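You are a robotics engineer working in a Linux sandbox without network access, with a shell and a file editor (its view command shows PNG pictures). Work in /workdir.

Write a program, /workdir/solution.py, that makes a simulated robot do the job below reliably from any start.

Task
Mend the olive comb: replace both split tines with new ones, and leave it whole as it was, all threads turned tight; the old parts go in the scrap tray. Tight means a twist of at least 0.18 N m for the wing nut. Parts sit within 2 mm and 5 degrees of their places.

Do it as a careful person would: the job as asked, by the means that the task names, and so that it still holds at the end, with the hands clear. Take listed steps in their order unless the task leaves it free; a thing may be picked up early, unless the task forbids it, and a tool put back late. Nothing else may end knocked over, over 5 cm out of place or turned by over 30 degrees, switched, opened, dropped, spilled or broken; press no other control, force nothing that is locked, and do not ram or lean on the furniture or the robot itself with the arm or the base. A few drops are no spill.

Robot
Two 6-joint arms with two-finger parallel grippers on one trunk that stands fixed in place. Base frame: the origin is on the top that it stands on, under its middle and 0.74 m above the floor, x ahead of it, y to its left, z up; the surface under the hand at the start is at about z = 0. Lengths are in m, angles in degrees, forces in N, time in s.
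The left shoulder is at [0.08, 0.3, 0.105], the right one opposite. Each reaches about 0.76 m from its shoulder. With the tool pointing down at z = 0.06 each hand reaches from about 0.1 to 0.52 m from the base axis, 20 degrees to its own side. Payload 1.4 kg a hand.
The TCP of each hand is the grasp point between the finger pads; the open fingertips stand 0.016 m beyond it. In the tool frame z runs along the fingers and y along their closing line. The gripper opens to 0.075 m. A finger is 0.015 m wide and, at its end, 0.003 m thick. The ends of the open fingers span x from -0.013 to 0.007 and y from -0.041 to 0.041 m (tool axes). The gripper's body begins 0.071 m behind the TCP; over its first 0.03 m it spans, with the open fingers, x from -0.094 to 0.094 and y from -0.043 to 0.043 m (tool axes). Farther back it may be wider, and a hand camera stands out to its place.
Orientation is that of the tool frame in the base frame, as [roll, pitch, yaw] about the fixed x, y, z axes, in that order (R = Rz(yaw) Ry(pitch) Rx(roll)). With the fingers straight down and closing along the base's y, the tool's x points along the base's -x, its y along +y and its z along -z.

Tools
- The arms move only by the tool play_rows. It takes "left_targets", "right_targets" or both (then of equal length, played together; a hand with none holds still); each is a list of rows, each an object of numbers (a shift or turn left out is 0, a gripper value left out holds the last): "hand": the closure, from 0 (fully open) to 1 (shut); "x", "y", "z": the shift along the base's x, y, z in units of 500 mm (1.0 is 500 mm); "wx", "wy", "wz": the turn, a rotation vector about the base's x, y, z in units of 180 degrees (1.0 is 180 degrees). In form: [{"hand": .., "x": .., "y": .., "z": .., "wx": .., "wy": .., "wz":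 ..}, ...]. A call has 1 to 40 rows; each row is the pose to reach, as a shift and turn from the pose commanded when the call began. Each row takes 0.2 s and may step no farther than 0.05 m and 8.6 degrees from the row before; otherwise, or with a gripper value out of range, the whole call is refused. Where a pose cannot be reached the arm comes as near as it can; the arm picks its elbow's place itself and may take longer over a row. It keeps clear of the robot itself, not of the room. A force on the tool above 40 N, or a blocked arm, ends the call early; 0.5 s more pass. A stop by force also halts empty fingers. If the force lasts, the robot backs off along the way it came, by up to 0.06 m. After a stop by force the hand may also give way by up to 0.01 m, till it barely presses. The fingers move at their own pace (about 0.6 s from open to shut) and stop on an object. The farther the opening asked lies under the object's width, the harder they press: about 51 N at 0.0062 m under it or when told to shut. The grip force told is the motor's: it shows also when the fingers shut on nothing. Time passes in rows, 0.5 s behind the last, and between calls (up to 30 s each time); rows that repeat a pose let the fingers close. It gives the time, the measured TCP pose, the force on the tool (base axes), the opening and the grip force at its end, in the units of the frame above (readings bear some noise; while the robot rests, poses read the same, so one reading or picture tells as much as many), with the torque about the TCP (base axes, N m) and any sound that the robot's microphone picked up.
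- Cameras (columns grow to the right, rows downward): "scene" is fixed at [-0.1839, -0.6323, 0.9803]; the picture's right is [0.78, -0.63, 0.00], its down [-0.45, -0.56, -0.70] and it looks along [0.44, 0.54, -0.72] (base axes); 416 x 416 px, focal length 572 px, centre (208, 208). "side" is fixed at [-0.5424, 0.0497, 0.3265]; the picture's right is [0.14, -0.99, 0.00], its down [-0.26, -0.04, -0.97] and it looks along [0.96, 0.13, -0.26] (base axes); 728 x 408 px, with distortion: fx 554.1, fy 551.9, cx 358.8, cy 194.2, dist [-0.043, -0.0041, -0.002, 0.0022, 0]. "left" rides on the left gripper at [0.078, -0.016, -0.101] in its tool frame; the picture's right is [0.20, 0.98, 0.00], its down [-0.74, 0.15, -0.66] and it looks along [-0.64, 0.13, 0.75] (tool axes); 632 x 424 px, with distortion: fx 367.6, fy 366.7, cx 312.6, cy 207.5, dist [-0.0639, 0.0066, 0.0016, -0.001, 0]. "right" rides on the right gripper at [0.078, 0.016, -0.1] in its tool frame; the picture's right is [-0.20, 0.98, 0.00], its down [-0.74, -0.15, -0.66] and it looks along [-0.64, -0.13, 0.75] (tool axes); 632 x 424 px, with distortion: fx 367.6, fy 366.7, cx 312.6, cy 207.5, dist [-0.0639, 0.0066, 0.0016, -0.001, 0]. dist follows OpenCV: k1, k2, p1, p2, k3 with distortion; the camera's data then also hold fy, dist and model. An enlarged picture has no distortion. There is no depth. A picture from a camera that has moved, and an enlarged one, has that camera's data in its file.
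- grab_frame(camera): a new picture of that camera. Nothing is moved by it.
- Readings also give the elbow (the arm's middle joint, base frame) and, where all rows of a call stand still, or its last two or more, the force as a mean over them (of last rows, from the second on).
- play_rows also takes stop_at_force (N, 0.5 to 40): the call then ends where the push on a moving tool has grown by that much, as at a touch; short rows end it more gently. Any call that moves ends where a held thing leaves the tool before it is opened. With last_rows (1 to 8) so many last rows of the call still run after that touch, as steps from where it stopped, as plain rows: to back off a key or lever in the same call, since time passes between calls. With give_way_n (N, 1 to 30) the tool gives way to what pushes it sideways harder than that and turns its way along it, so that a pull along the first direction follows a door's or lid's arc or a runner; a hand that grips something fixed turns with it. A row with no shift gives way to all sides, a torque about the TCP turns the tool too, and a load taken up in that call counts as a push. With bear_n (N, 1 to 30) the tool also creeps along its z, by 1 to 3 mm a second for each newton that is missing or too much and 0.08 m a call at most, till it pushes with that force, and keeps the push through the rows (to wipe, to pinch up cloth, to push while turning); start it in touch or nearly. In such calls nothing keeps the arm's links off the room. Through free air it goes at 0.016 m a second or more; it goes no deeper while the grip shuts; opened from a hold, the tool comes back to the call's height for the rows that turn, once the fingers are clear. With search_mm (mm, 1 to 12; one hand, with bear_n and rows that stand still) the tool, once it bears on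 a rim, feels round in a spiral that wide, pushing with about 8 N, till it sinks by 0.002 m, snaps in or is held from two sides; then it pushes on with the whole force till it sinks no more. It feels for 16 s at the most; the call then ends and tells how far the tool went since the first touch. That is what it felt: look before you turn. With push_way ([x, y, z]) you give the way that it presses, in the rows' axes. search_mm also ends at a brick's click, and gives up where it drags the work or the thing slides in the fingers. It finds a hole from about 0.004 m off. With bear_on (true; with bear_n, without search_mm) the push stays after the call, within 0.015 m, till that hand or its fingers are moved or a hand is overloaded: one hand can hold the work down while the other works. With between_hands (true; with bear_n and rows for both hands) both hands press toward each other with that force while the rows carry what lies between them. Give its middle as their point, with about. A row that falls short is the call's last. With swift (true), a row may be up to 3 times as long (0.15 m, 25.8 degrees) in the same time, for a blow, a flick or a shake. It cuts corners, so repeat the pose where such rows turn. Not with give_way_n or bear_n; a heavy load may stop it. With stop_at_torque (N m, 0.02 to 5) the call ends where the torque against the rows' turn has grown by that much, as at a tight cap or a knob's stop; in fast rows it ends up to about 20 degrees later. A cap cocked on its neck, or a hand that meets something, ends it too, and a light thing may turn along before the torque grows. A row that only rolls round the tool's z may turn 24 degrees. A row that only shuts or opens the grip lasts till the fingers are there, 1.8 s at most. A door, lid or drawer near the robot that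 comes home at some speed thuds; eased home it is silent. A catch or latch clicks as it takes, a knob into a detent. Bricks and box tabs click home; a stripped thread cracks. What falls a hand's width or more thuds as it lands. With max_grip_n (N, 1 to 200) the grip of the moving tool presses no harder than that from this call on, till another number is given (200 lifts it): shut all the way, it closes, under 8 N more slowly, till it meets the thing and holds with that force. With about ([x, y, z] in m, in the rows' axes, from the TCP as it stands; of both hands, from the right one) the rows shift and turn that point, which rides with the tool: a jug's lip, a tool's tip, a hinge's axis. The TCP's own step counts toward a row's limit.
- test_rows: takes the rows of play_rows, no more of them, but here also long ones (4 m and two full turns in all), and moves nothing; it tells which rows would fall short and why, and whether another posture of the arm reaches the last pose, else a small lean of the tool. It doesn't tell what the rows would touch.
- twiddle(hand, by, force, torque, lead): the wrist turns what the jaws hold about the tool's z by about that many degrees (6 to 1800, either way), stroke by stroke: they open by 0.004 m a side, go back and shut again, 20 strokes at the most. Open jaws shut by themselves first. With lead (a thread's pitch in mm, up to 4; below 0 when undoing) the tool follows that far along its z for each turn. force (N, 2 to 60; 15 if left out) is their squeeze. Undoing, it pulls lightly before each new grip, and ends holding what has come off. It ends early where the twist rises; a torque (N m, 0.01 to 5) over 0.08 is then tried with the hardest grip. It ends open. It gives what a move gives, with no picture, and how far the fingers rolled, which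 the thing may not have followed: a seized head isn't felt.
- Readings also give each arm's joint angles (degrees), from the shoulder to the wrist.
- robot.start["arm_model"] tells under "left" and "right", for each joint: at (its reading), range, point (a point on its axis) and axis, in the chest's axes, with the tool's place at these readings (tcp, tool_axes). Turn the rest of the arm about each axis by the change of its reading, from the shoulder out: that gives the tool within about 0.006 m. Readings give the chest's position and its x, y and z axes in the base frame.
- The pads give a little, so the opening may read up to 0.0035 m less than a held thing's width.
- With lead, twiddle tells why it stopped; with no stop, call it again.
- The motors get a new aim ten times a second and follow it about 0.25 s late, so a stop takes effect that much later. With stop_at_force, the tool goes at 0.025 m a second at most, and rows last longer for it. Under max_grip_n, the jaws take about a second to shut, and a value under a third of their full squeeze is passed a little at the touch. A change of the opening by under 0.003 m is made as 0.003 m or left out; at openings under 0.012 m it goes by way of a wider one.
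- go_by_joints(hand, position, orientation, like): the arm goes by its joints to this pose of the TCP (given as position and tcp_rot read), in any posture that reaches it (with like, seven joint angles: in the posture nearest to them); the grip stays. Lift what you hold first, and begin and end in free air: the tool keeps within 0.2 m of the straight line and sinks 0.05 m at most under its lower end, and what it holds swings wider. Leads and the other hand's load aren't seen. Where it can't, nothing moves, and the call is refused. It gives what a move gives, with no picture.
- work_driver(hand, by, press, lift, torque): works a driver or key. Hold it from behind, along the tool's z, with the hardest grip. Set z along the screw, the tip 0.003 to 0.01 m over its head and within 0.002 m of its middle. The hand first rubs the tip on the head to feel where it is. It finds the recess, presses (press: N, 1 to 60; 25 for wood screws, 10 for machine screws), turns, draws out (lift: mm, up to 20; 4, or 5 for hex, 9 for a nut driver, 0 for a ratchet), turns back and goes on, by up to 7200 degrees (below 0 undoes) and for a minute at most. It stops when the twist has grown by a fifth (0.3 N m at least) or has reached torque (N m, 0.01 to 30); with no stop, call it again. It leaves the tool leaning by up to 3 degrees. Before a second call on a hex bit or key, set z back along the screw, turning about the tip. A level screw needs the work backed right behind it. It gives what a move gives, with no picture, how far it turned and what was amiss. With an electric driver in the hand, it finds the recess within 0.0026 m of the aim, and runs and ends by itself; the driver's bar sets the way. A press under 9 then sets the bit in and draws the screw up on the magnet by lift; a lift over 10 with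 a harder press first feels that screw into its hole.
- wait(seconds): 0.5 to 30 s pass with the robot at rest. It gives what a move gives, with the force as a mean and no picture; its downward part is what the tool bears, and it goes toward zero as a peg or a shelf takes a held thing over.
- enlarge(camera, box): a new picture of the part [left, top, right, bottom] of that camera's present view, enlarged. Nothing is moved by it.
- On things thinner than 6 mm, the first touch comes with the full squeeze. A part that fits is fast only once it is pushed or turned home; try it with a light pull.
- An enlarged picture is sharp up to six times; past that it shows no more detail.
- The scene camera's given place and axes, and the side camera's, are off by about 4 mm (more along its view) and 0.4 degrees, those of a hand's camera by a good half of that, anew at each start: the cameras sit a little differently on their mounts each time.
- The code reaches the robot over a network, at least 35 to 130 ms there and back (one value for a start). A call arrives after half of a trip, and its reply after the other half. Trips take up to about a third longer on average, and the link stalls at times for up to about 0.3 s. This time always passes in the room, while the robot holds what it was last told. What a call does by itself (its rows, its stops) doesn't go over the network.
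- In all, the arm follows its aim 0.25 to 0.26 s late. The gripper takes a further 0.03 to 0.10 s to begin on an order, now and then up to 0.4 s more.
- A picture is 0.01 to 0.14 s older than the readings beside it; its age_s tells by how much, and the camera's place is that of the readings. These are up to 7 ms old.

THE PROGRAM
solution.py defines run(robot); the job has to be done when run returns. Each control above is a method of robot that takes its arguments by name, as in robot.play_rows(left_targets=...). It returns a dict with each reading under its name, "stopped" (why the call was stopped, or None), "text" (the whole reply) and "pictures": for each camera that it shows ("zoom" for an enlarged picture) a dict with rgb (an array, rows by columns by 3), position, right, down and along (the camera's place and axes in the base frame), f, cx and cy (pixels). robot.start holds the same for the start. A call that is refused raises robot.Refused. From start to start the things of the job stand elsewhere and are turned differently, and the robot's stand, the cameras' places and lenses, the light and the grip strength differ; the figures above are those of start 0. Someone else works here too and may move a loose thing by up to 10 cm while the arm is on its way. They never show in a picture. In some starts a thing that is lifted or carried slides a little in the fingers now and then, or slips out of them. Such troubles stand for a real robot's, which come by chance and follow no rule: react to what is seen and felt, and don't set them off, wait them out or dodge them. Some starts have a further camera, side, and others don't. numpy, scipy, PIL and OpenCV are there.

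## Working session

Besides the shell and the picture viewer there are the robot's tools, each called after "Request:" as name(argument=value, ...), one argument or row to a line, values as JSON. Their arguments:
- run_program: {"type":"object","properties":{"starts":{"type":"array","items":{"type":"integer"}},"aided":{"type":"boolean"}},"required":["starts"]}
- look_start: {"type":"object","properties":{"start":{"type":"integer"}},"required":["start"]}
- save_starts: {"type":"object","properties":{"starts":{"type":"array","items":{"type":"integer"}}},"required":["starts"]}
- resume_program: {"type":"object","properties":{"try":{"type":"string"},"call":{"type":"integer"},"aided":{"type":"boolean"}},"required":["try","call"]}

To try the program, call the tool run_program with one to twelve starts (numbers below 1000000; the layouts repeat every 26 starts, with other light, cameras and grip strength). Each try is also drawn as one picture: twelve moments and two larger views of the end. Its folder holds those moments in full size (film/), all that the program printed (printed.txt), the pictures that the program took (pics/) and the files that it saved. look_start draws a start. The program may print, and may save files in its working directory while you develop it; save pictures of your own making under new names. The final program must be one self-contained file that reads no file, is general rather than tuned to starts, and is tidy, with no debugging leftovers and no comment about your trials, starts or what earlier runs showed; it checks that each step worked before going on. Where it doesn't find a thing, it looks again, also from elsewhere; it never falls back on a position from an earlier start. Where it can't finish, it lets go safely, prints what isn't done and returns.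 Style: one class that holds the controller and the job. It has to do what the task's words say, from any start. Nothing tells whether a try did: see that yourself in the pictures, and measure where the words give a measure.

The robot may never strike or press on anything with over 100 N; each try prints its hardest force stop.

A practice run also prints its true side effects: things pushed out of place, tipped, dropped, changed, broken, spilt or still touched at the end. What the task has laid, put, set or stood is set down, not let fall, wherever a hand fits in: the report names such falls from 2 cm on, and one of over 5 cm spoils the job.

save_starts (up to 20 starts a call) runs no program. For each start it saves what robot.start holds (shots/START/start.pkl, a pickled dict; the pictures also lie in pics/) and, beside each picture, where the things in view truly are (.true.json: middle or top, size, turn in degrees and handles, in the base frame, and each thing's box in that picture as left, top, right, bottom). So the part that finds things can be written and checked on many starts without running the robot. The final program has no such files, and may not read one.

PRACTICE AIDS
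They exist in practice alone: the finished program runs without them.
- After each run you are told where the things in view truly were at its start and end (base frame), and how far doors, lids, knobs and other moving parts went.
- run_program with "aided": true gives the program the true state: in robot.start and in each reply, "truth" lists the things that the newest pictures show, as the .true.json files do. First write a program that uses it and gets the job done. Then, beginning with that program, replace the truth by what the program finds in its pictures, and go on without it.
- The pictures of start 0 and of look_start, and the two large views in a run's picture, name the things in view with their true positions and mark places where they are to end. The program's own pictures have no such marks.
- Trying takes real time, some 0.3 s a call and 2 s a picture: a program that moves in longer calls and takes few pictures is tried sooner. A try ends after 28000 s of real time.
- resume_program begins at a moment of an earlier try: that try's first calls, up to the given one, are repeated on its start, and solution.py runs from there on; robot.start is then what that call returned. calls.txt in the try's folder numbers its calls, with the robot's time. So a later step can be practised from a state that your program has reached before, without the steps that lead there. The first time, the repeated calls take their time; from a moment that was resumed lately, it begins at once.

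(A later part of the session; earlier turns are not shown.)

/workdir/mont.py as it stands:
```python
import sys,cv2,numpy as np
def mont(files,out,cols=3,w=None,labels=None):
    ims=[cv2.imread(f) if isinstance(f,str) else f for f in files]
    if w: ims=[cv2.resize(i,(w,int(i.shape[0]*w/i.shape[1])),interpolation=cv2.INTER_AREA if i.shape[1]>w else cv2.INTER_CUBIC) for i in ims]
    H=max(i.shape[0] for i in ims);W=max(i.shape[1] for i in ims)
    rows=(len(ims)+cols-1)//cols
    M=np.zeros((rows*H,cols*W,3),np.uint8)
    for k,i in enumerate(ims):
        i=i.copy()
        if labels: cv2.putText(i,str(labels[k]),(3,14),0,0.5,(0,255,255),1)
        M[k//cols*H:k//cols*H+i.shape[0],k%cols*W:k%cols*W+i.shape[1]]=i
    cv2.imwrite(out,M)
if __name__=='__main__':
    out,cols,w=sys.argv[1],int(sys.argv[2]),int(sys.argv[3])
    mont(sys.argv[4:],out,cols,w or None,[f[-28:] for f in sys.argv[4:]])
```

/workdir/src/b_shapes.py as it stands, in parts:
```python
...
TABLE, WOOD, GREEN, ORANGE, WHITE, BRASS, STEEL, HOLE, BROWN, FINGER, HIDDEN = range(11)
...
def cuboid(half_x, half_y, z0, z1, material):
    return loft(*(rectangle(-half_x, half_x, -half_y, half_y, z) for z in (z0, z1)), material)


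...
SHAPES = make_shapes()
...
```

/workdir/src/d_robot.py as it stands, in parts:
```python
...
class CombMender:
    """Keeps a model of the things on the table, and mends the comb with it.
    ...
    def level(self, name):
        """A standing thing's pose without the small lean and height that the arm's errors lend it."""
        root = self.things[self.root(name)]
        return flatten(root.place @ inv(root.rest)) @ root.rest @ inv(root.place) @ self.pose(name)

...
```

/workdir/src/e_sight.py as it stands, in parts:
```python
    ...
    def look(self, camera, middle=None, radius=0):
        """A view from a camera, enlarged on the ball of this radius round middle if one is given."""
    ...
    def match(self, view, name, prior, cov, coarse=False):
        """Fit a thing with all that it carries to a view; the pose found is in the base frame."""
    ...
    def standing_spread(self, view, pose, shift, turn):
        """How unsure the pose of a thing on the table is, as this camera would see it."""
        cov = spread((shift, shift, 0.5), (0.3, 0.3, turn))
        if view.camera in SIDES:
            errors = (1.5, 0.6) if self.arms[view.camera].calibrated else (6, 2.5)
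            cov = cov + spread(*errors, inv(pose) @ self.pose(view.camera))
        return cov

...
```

View /workdir/v/a.png

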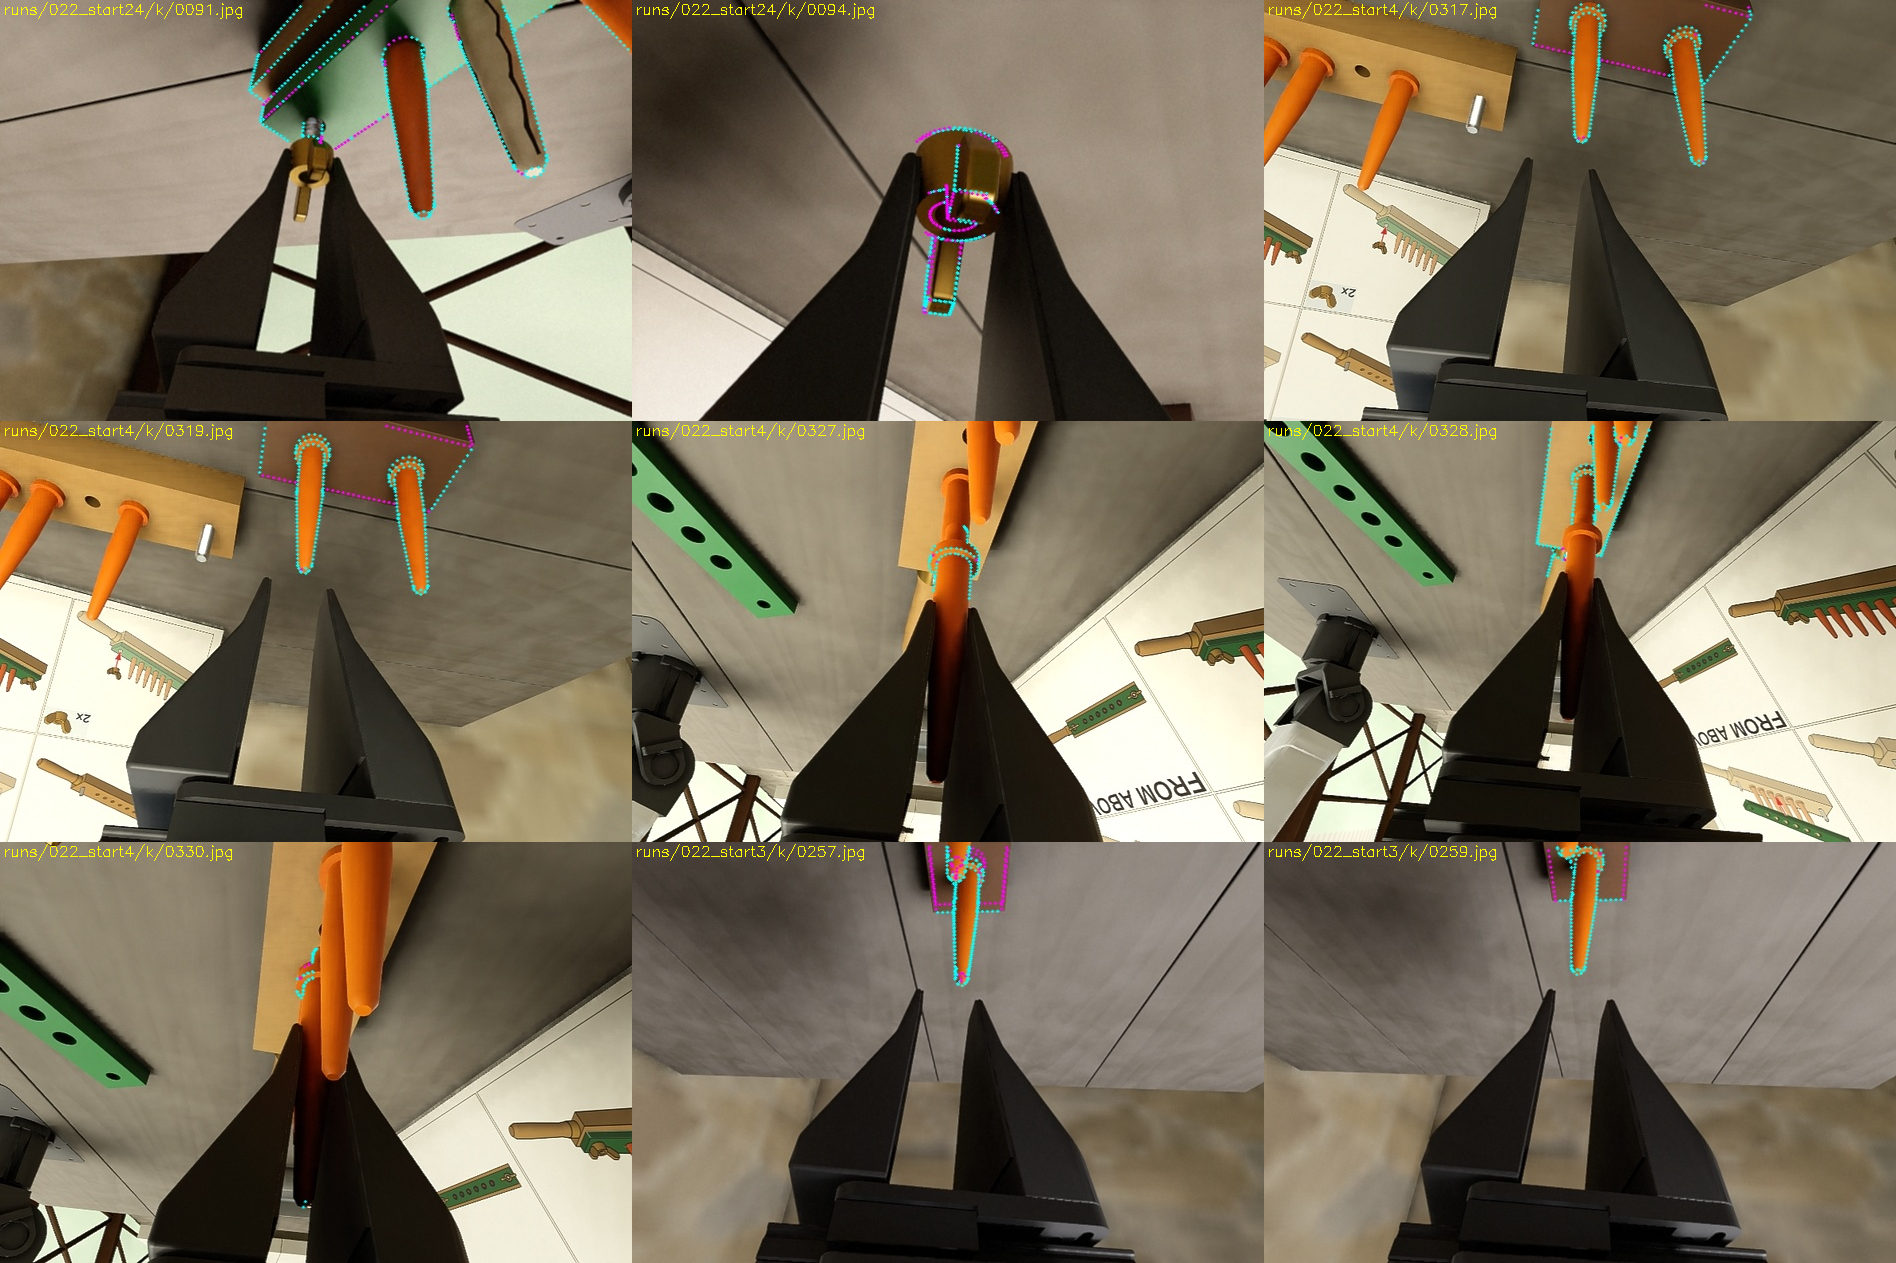

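```bash
cd /workdir && awk '$1<43' runs/022_start4/log.txt | grep -vE "fingers|n [0-9]+ \[ ?-?0\.[0-9]? +-?0\.[0-9]? +-?0\.[0-9]? +-?0\.[0-9]? +-?0\.[0-9]? +-?0\.[0-9]? ?\]" | cut -c1-120 | tail -32; awk '$1>140 && $1<185' runs/022_start4/log.txt | cut -c1-100; awk '$1>225 && $1<245' runs/022_start4/log.txt | cut -c1-100
```

```text
28 29 offsets 1 [   0.      0.2     0.2     0.38   -0.06   -0.28   -0.      0.     -0.      0.     -0.      0.      0.98
30 32 spot left comb 0.34 [325.  38. -93.]
30 32 match left comb q 0.62 n 416 [-4.9  1.6  1.1  0.6  1.6  0.4] False
30 32 spot left comb 0.24 [324.  10.  87.]
30 32 match left comb q 0.65 n 402 [-7.3  0.1  0.9  0.2  2.4  0.2] False
30 32 offsets 2 [-0.    2.65 -1.94 -0.22 -0.7  -0.05  0.01  0.    0.03 -0.01  0.07 -0.01 -1.02 11.36  1.26] cost 1233.3 
30 32 offsets 1 [  0.     2.79   1.35  -1.12  -3.48   0.96  -0.    -0.    -0.    -0.    -0.01  -0.    12.63 -11.97  -1. 
32 36 spot left comb 0.31 [325.  46. -95.]
32 36 match left comb q 0.79 n 394 [ 4.2 -1.6 -7.5 -1.9 -3.4 -0.4] False
32 36 spot left comb 0.29 [330.  94. -96.]
32 36 offsets 2 [-0.    4.37 -4.18 -0.29 -1.55 -1.99  0.    0.    0.01 -0.    0.02  0.   -3.81 26.04  2.66] cost 25.3 6.
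34 40 spot left comb 0.37 [349.  51. -94.]
34 40 match left comb q 0.82 n 475 [-0.5  0.1  9.1 -0.5 -2.   1.2] False
34 40 spot left comb 0.36 [349.  56.  86.]
34 40 offsets 3 [  0.     1.57  -1.34   0.78   0.14  -0.62   0.01   0.     0.01   0.     0.04   0.01  -4.35 -15.17   0.0
34 40 offsets 2 [ 0.   -0.06  0.29  0.51  0.24 -0.24  0.    0.   -0.    0.01 -0.    0.   -2.16 -5.28 -0.38] cost 0.7 0.6
36 43 spot left comb 0.33 [329.  58. -94.]
36 43 spot left comb 0.31 [331. 104. -93.]
36 43 offsets 3 [-0.   -0.12  0.3   0.27  0.39 -0.69 -0.    0.   -0.01  0.   -0.01  0.   -0.87  1.55  0.48] cost 1.3 0.8
38 47 spot left comb 0.48 [328.  59. -93.]
38 47 match left comb q 0.81 n 490 [-1.  -0.4  0.1 -0.5  0.   0.4] False
38 47 spot left comb 0.39 [328.  64.  87.]
38 47 offsets 4 [ 0.   -0.31  0.44  0.58  0.36 -0.27  0.01 -0.   -0.01  0.    0.    0.    1.    0.31 -0.38] cost 4.5 1.5
40 50 spot left comb 0.42 [326.  57. -94.]
40 50 match left comb q 0.82 n 498 [-2.  -0.4  0.  -0.3  0.2  0.5] False
40 50 spot left comb 0.40 [325.  62.  87.]
40 50 offsets 5 [-0.   -0.32  0.5   0.55  0.27 -0.17  0.01 -0.   -0.01  0.    0.02  0.   -0.06  1.76  0.1 ] cost 6.6 1.8
42 54 match left leaflet q 0.72 n 160 [-1.1 -6.9  0.8 -0.2 -0.3 -0.2] False
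42 54 orange [('tine 1', 22, 0.8), ('tine 2', 47, 0.1), ('tine 3', 55, 0.89), ('tine 4', 61, 0.84), ('tine 5', 60, 0.02)
42 54 ===== set the comb within reach cpu 27
42 54 ===== take off the first nut cpu 28
42 54 strokes first nut left 18 156.0 least 3.3
142 217 closed on second nut 16.0
144 224 match left comb q 0.75 n 546 [ 0.7  0.3  1.9  0.1 -0.4  0.1] False
144 224 match left second nut q 0.75 n 99 [-0.  -0.  -0.3 -0.   0.  -0.5] False
146 226 closed on second nut 16.0
148 233 match left comb q 0.75 n 536 [-0.2 -0.6  2.   0.2 -0.5  0.4] False
148 233 match left second nut q 0.73 n 101 [ 0.  -0.  -0.2  0.   0.  -0.3] False
152 237 closed on second nut 16.0
154 243 match left comb q 0.76 n 545 [ 0.5 -0.1  2.3  0.1 -0.5  0.2] False
154 243 match left second nut q 0.74 n 100 [-0.   0.1 -0.1 -0.  -0.  -0.5] False
158 247 closed on second nut 16.0
160 254 match left comb q 0.75 n 528 [-0.4 -0.6  2.2  0.1 -0.5  0.1] False
160 254 match left second nut q 0.78 n 99 [ 0.  -0.1 -0.1  0.  -0.  -0.3] False
164 258 closed on second nut 16.0
166 264 match left comb q 0.76 n 532 [-0.3  0.2  1.9  0.  -0.4 -0.1] False
166 264 match left second nut q 0.77 n 99 [-0.   0.1 -0.  -0.   0.  -0.6] False
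171 269 closed on second nut 16.0
173 276 match left comb q 0.76 n 524 [ 0.5 -0.3  1.9 -0.  -0.5 -0. ] False
173 276 match left second nut q 0.76 n 98 [ 0.  -0.1 -0.   0.  -0.  -0.4] False
176 279 closed on second nut 16.0
178 286 match left comb q 0.75 n 529 [ 0.1 -0.1  2.  -0.1 -0.4  0.1] False
178 286 match left second nut q 0.76 n 100 [-0.   0.1 -0.1 -0.   0.  -0.3] False
182 290 closed on second nut 16.0
184 296 match left comb q 0.75 n 524 [ 0.7  0.4  2.5  0.1 -0.6  0.1] False
184 296 match left second nut q 0.76 n 100 [ 0.  -0.1 -0.   0.   0.  -0. ] False
226 352 ===== take off the bar cpu 36
226 352 pick bar left cost 10.0 rank 1
228 354 match left comb q 0.82 n 564 [-0.7  0.2  0.8  0.1 -0.2  0. ] False
233 360 closed on bar 33.5
235 363 closed on bar 33.5
237 366 match left bar q 0.78 n 231 [ 0.5  0.3 -0.1  0.1 -0.1  0. ] False
241 370 ===== scrap split tine 5 cpu 37
241 370 pick tine 5 right cost 12.6 rank 5
244 378 fingers q 0.64 [ 0.  0.  0.  0. -0. -0.] [-0.7   3.52 -1.95 -0.12 -0.02 -0.05]
```

```bash
cd /workdir && grep -E "offsets|spot left comb" runs/022_start4/log.txt | awk '$1<30' | cut -c1-125; python3 mont.py v/a.png 4 474 $(ls runs/022_start4/k/00{1,2,3}?.jpg | tail -16)
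```

```text
11 9 spot left comb 0.20 [327.  12. -94.]
16 13 spot left comb 0.34 [333.  59. -93.]
16 13 spot left comb 0.28 [334.  62.  86.]
16 13 offsets 1 [-0.   -0.5  -0.27  0.45  0.85 -0.44  0.    0.    0.    0.    0.01  0.   -2.85 -0.87 -0.05] cost 0.2 0.4
19 17 spot left comb 0.24 [334.  58. -95.]
24 22 spot left comb 0.33 [333.  62. -94.]
24 22 spot left comb 0.29 [333.  60.  87.]
24 22 offsets 1 [ 0.    0.16  0.14  0.37 -0.09 -0.31 -0.    0.    0.    0.   -0.    0.    4.15 -4.42 -0.39] cost 0.0 0.2
26 26 spot left comb 0.32 [324.  42. -92.]
26 26 spot left comb 0.30 [325.   6. -93.]
26 26 offsets 2 [-0.    0.8  -0.56  1.12  0.14  0.62  0.01  0.    0.01  0.01  0.03  0.   -1.91  1.91 -0.54] cost 2.9 1.0
28 29 spot left comb 0.26 [328.  62.  87.]
28 29 spot left comb 0.25 [329.  61. -95.]
28 29 offsets 3 [   0.      0.56   -0.29    0.66    0.05    0.01    0.01    0.      0.01    0.01    0.03    0.01   -0.79   -0
28 29 offsets 2 [ 0.    0.1   0.05  0.46  0.39 -0.85 -0.    0.   -0.    0.01 -0.01  0.01 -0.   -1.45 -1.76] cost 1212.8 600.3
28 29 offsets 1 [   0.      0.2     0.2     0.38   -0.06   -0.28   -0.      0.     -0.      0.     -0.      0.      0.98    1
```

View /workdir/v/a.png

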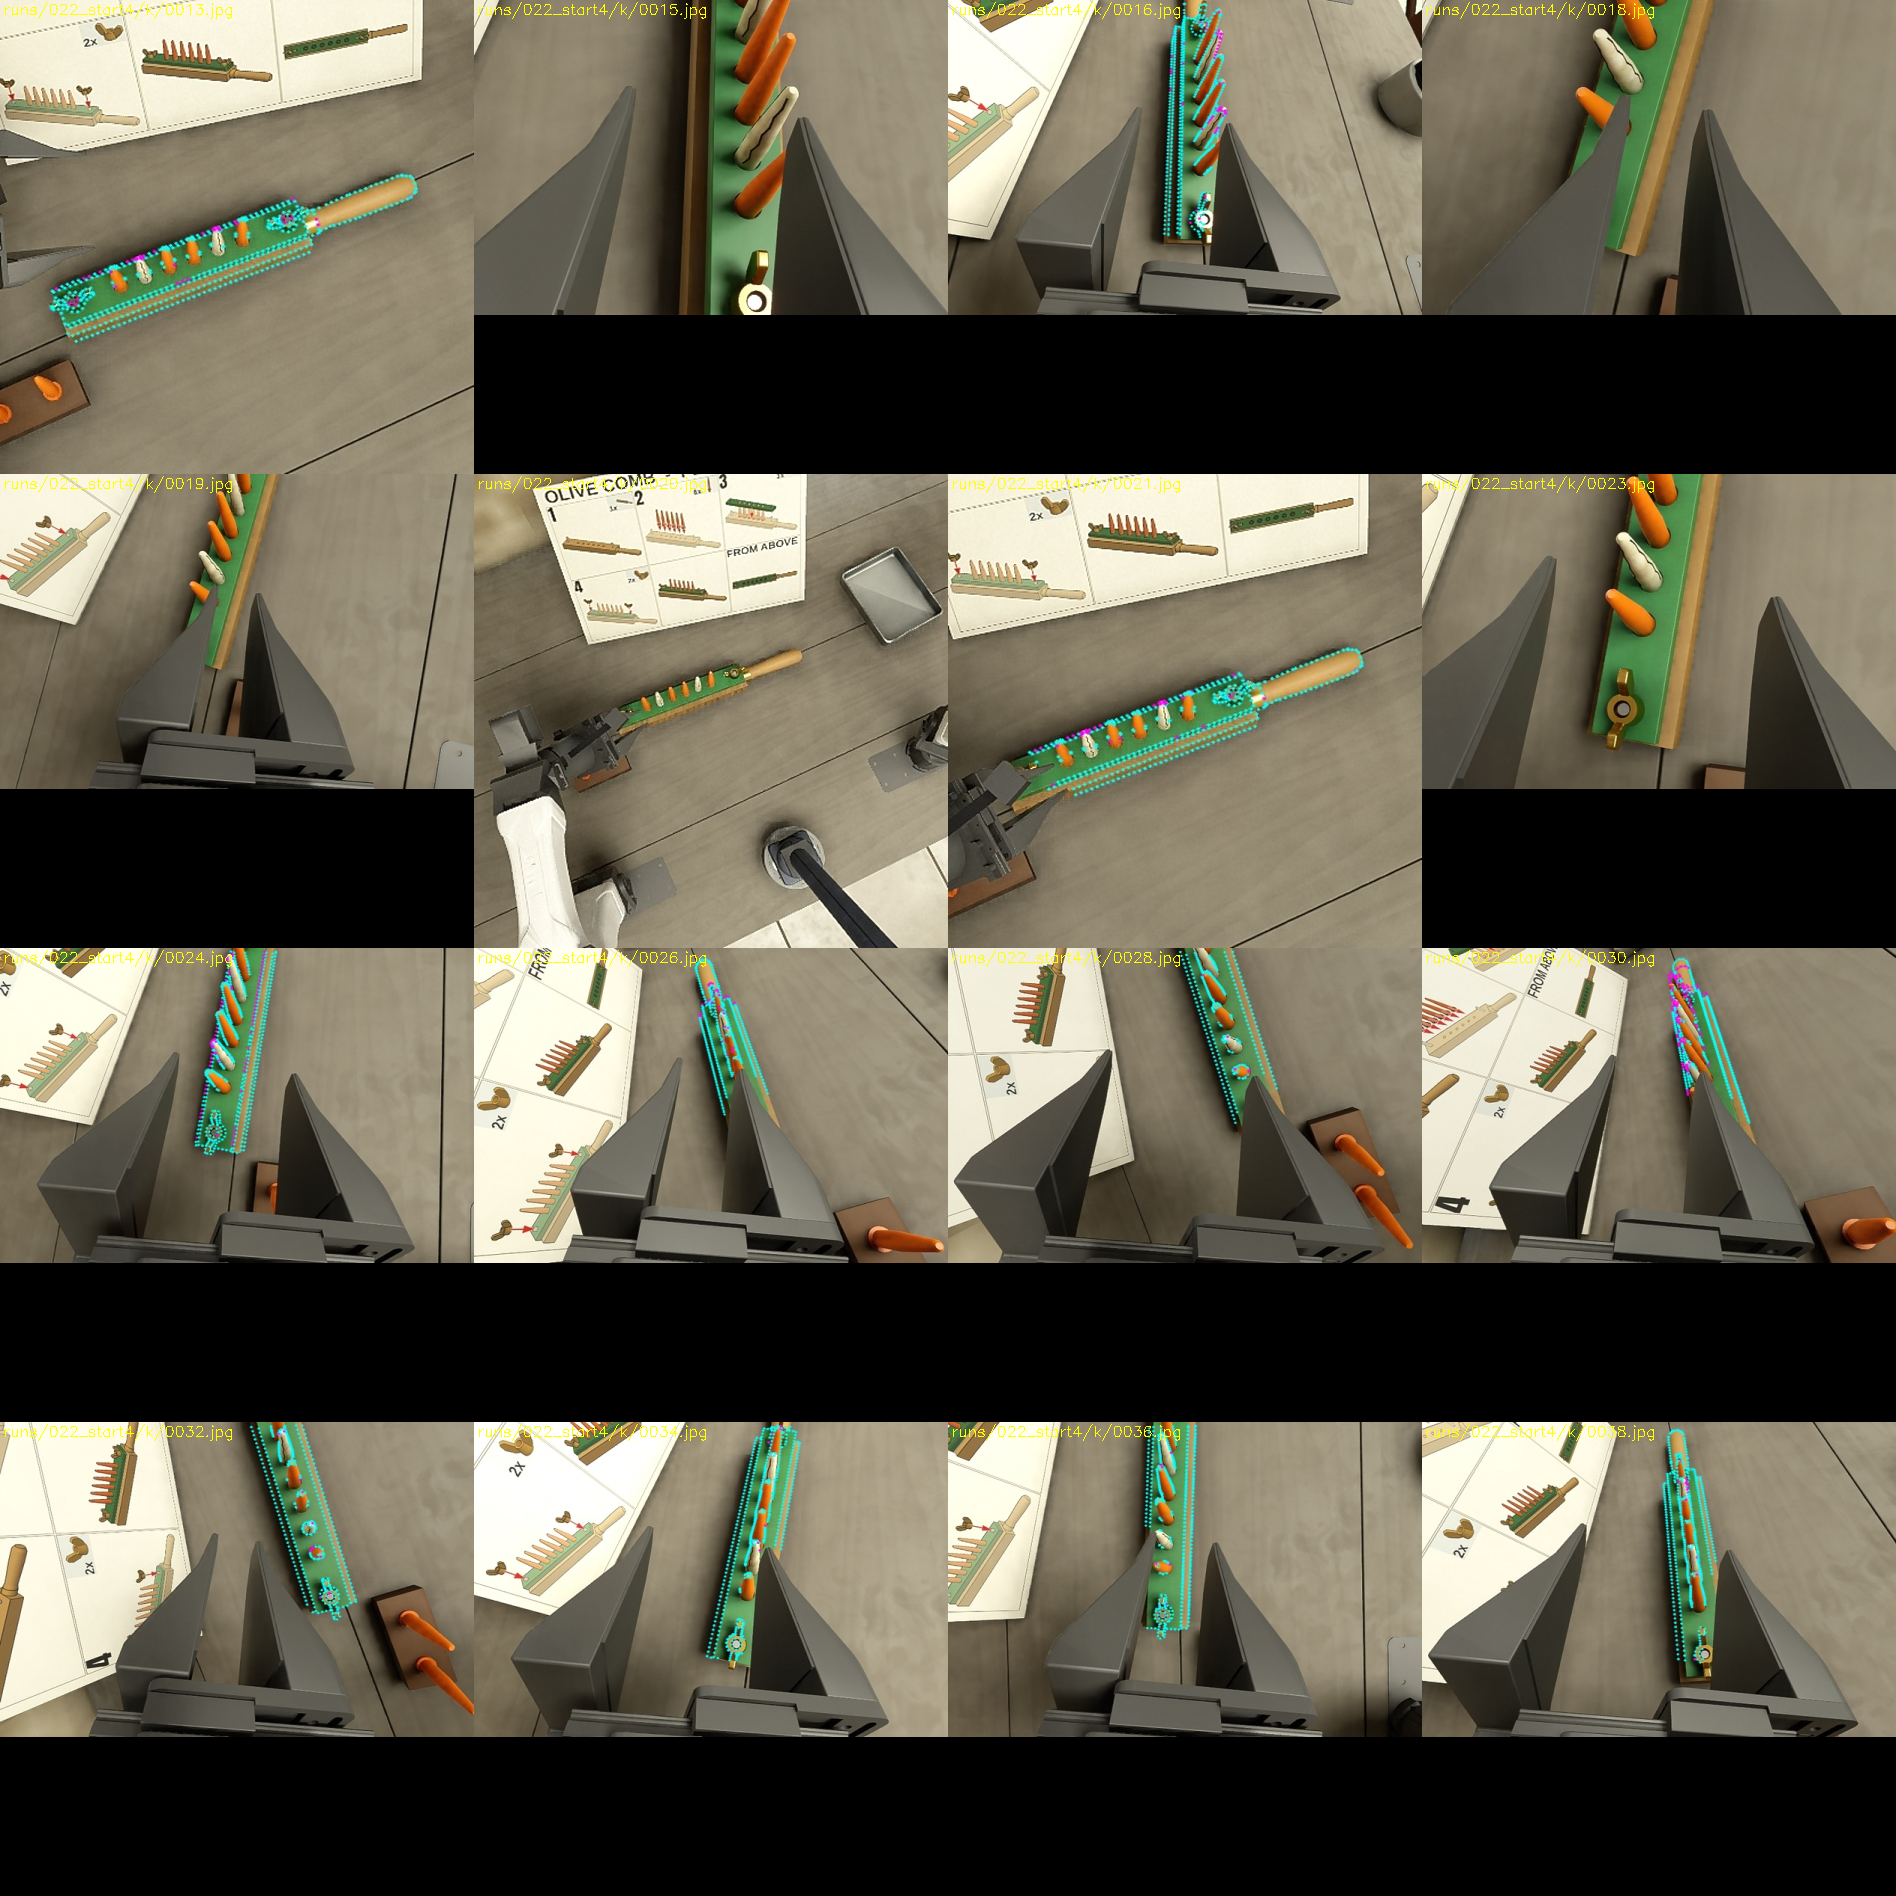

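```bash
cd /workdir && cat >> nu.py <<'E'
import glob
def replay(run,n):
    """the model and view as they were at a look"""
    d,=glob.glob(f'/workdir/runs/{run}'); k=pickle.load(open(f'{d}/k/{n:04d}.pkl','rb')); s=int(d.split('start')[-1])
    m=CombMender(Record(start=pickle.load(open(f'/workdir/shots/{s%26}/start.pkl','rb')))); m.note=lambda *a:None; m.keep=lambda v:None
    for a,b in k['things'].items(): m.things[a].__dict__.update(b.__dict__)
    m.arms,m.state=k['arms'],k['state']; cam=k['camera']; m.truth=k['truth']
    pic=dict(k['pic'],rgb=cv2.imdecode(k['pic']['rgb'],1)); m.robot.enlarge=lambda **a:{'pictures':{'zoom':pic}}; m.whites[cam]=k['white']
    return m,m.look(cam)
E
cat > t8.py <<'E'
from nu import *
V=[replay(*a) for a in (('022_start4',317),('022_start4',319),('022_start3',259),('021_start15',4),('021_start4',4))]
for hx,hy,top in [(50,20,22),(50,22,22),(50,22.5,22),(50,23,22),(50,24,22),(50,25,22),(49,22,22),(51,22,22),(52,22,22),(50,22,20),(50,22,21),(50,22,23),(50,22,24)]:
    SHAPES['block'].solids=[cuboid(hx,hy,0,top,BROWN)]; o=[]
    for m,v in V:
        p=m.level('block'); f=m.match(v,'block',p,m.standing_spread(v,p,8,5),True); o.append(f.quality)
    print(hx,hy,top,np.array(o),np.mean(o).round(3))
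E
OMP_NUM_THREADS=1 python3 t8.py
```

```text
50 20 22 [0.74 0.71 0.68 0.63 0.52] 0.655
50 22 22 [0.83 0.83 0.81 0.8  0.8 ] 0.812
50 22.5 22 [0.82 0.81 0.8  0.76 0.73] 0.783
50 23 22 [0.8  0.77 0.76 0.73 0.69] 0.749
50 24 22 [0.75 0.73 0.7  0.54 0.59] 0.662
50 25 22 [0.75 0.73 0.69 0.58 0.54] 0.655
49 22 22 [0.79 0.8  0.8  0.76 0.69] 0.769
51 22 22 [0.78 0.78 0.8  0.69 0.73] 0.758
52 22 22 [0.74 0.74 0.77 0.66 0.68] 0.721
50 22 20 [0.81 0.81 0.79 0.8  0.79] 0.801
50 22 21 [0.83 0.83 0.81 0.81 0.8 ] 0.814
50 22 23 [0.81 0.81 0.81 0.78 0.79] 0.801
50 22 24 [0.78 0.79 0.79 0.71 0.78] 0.769
```

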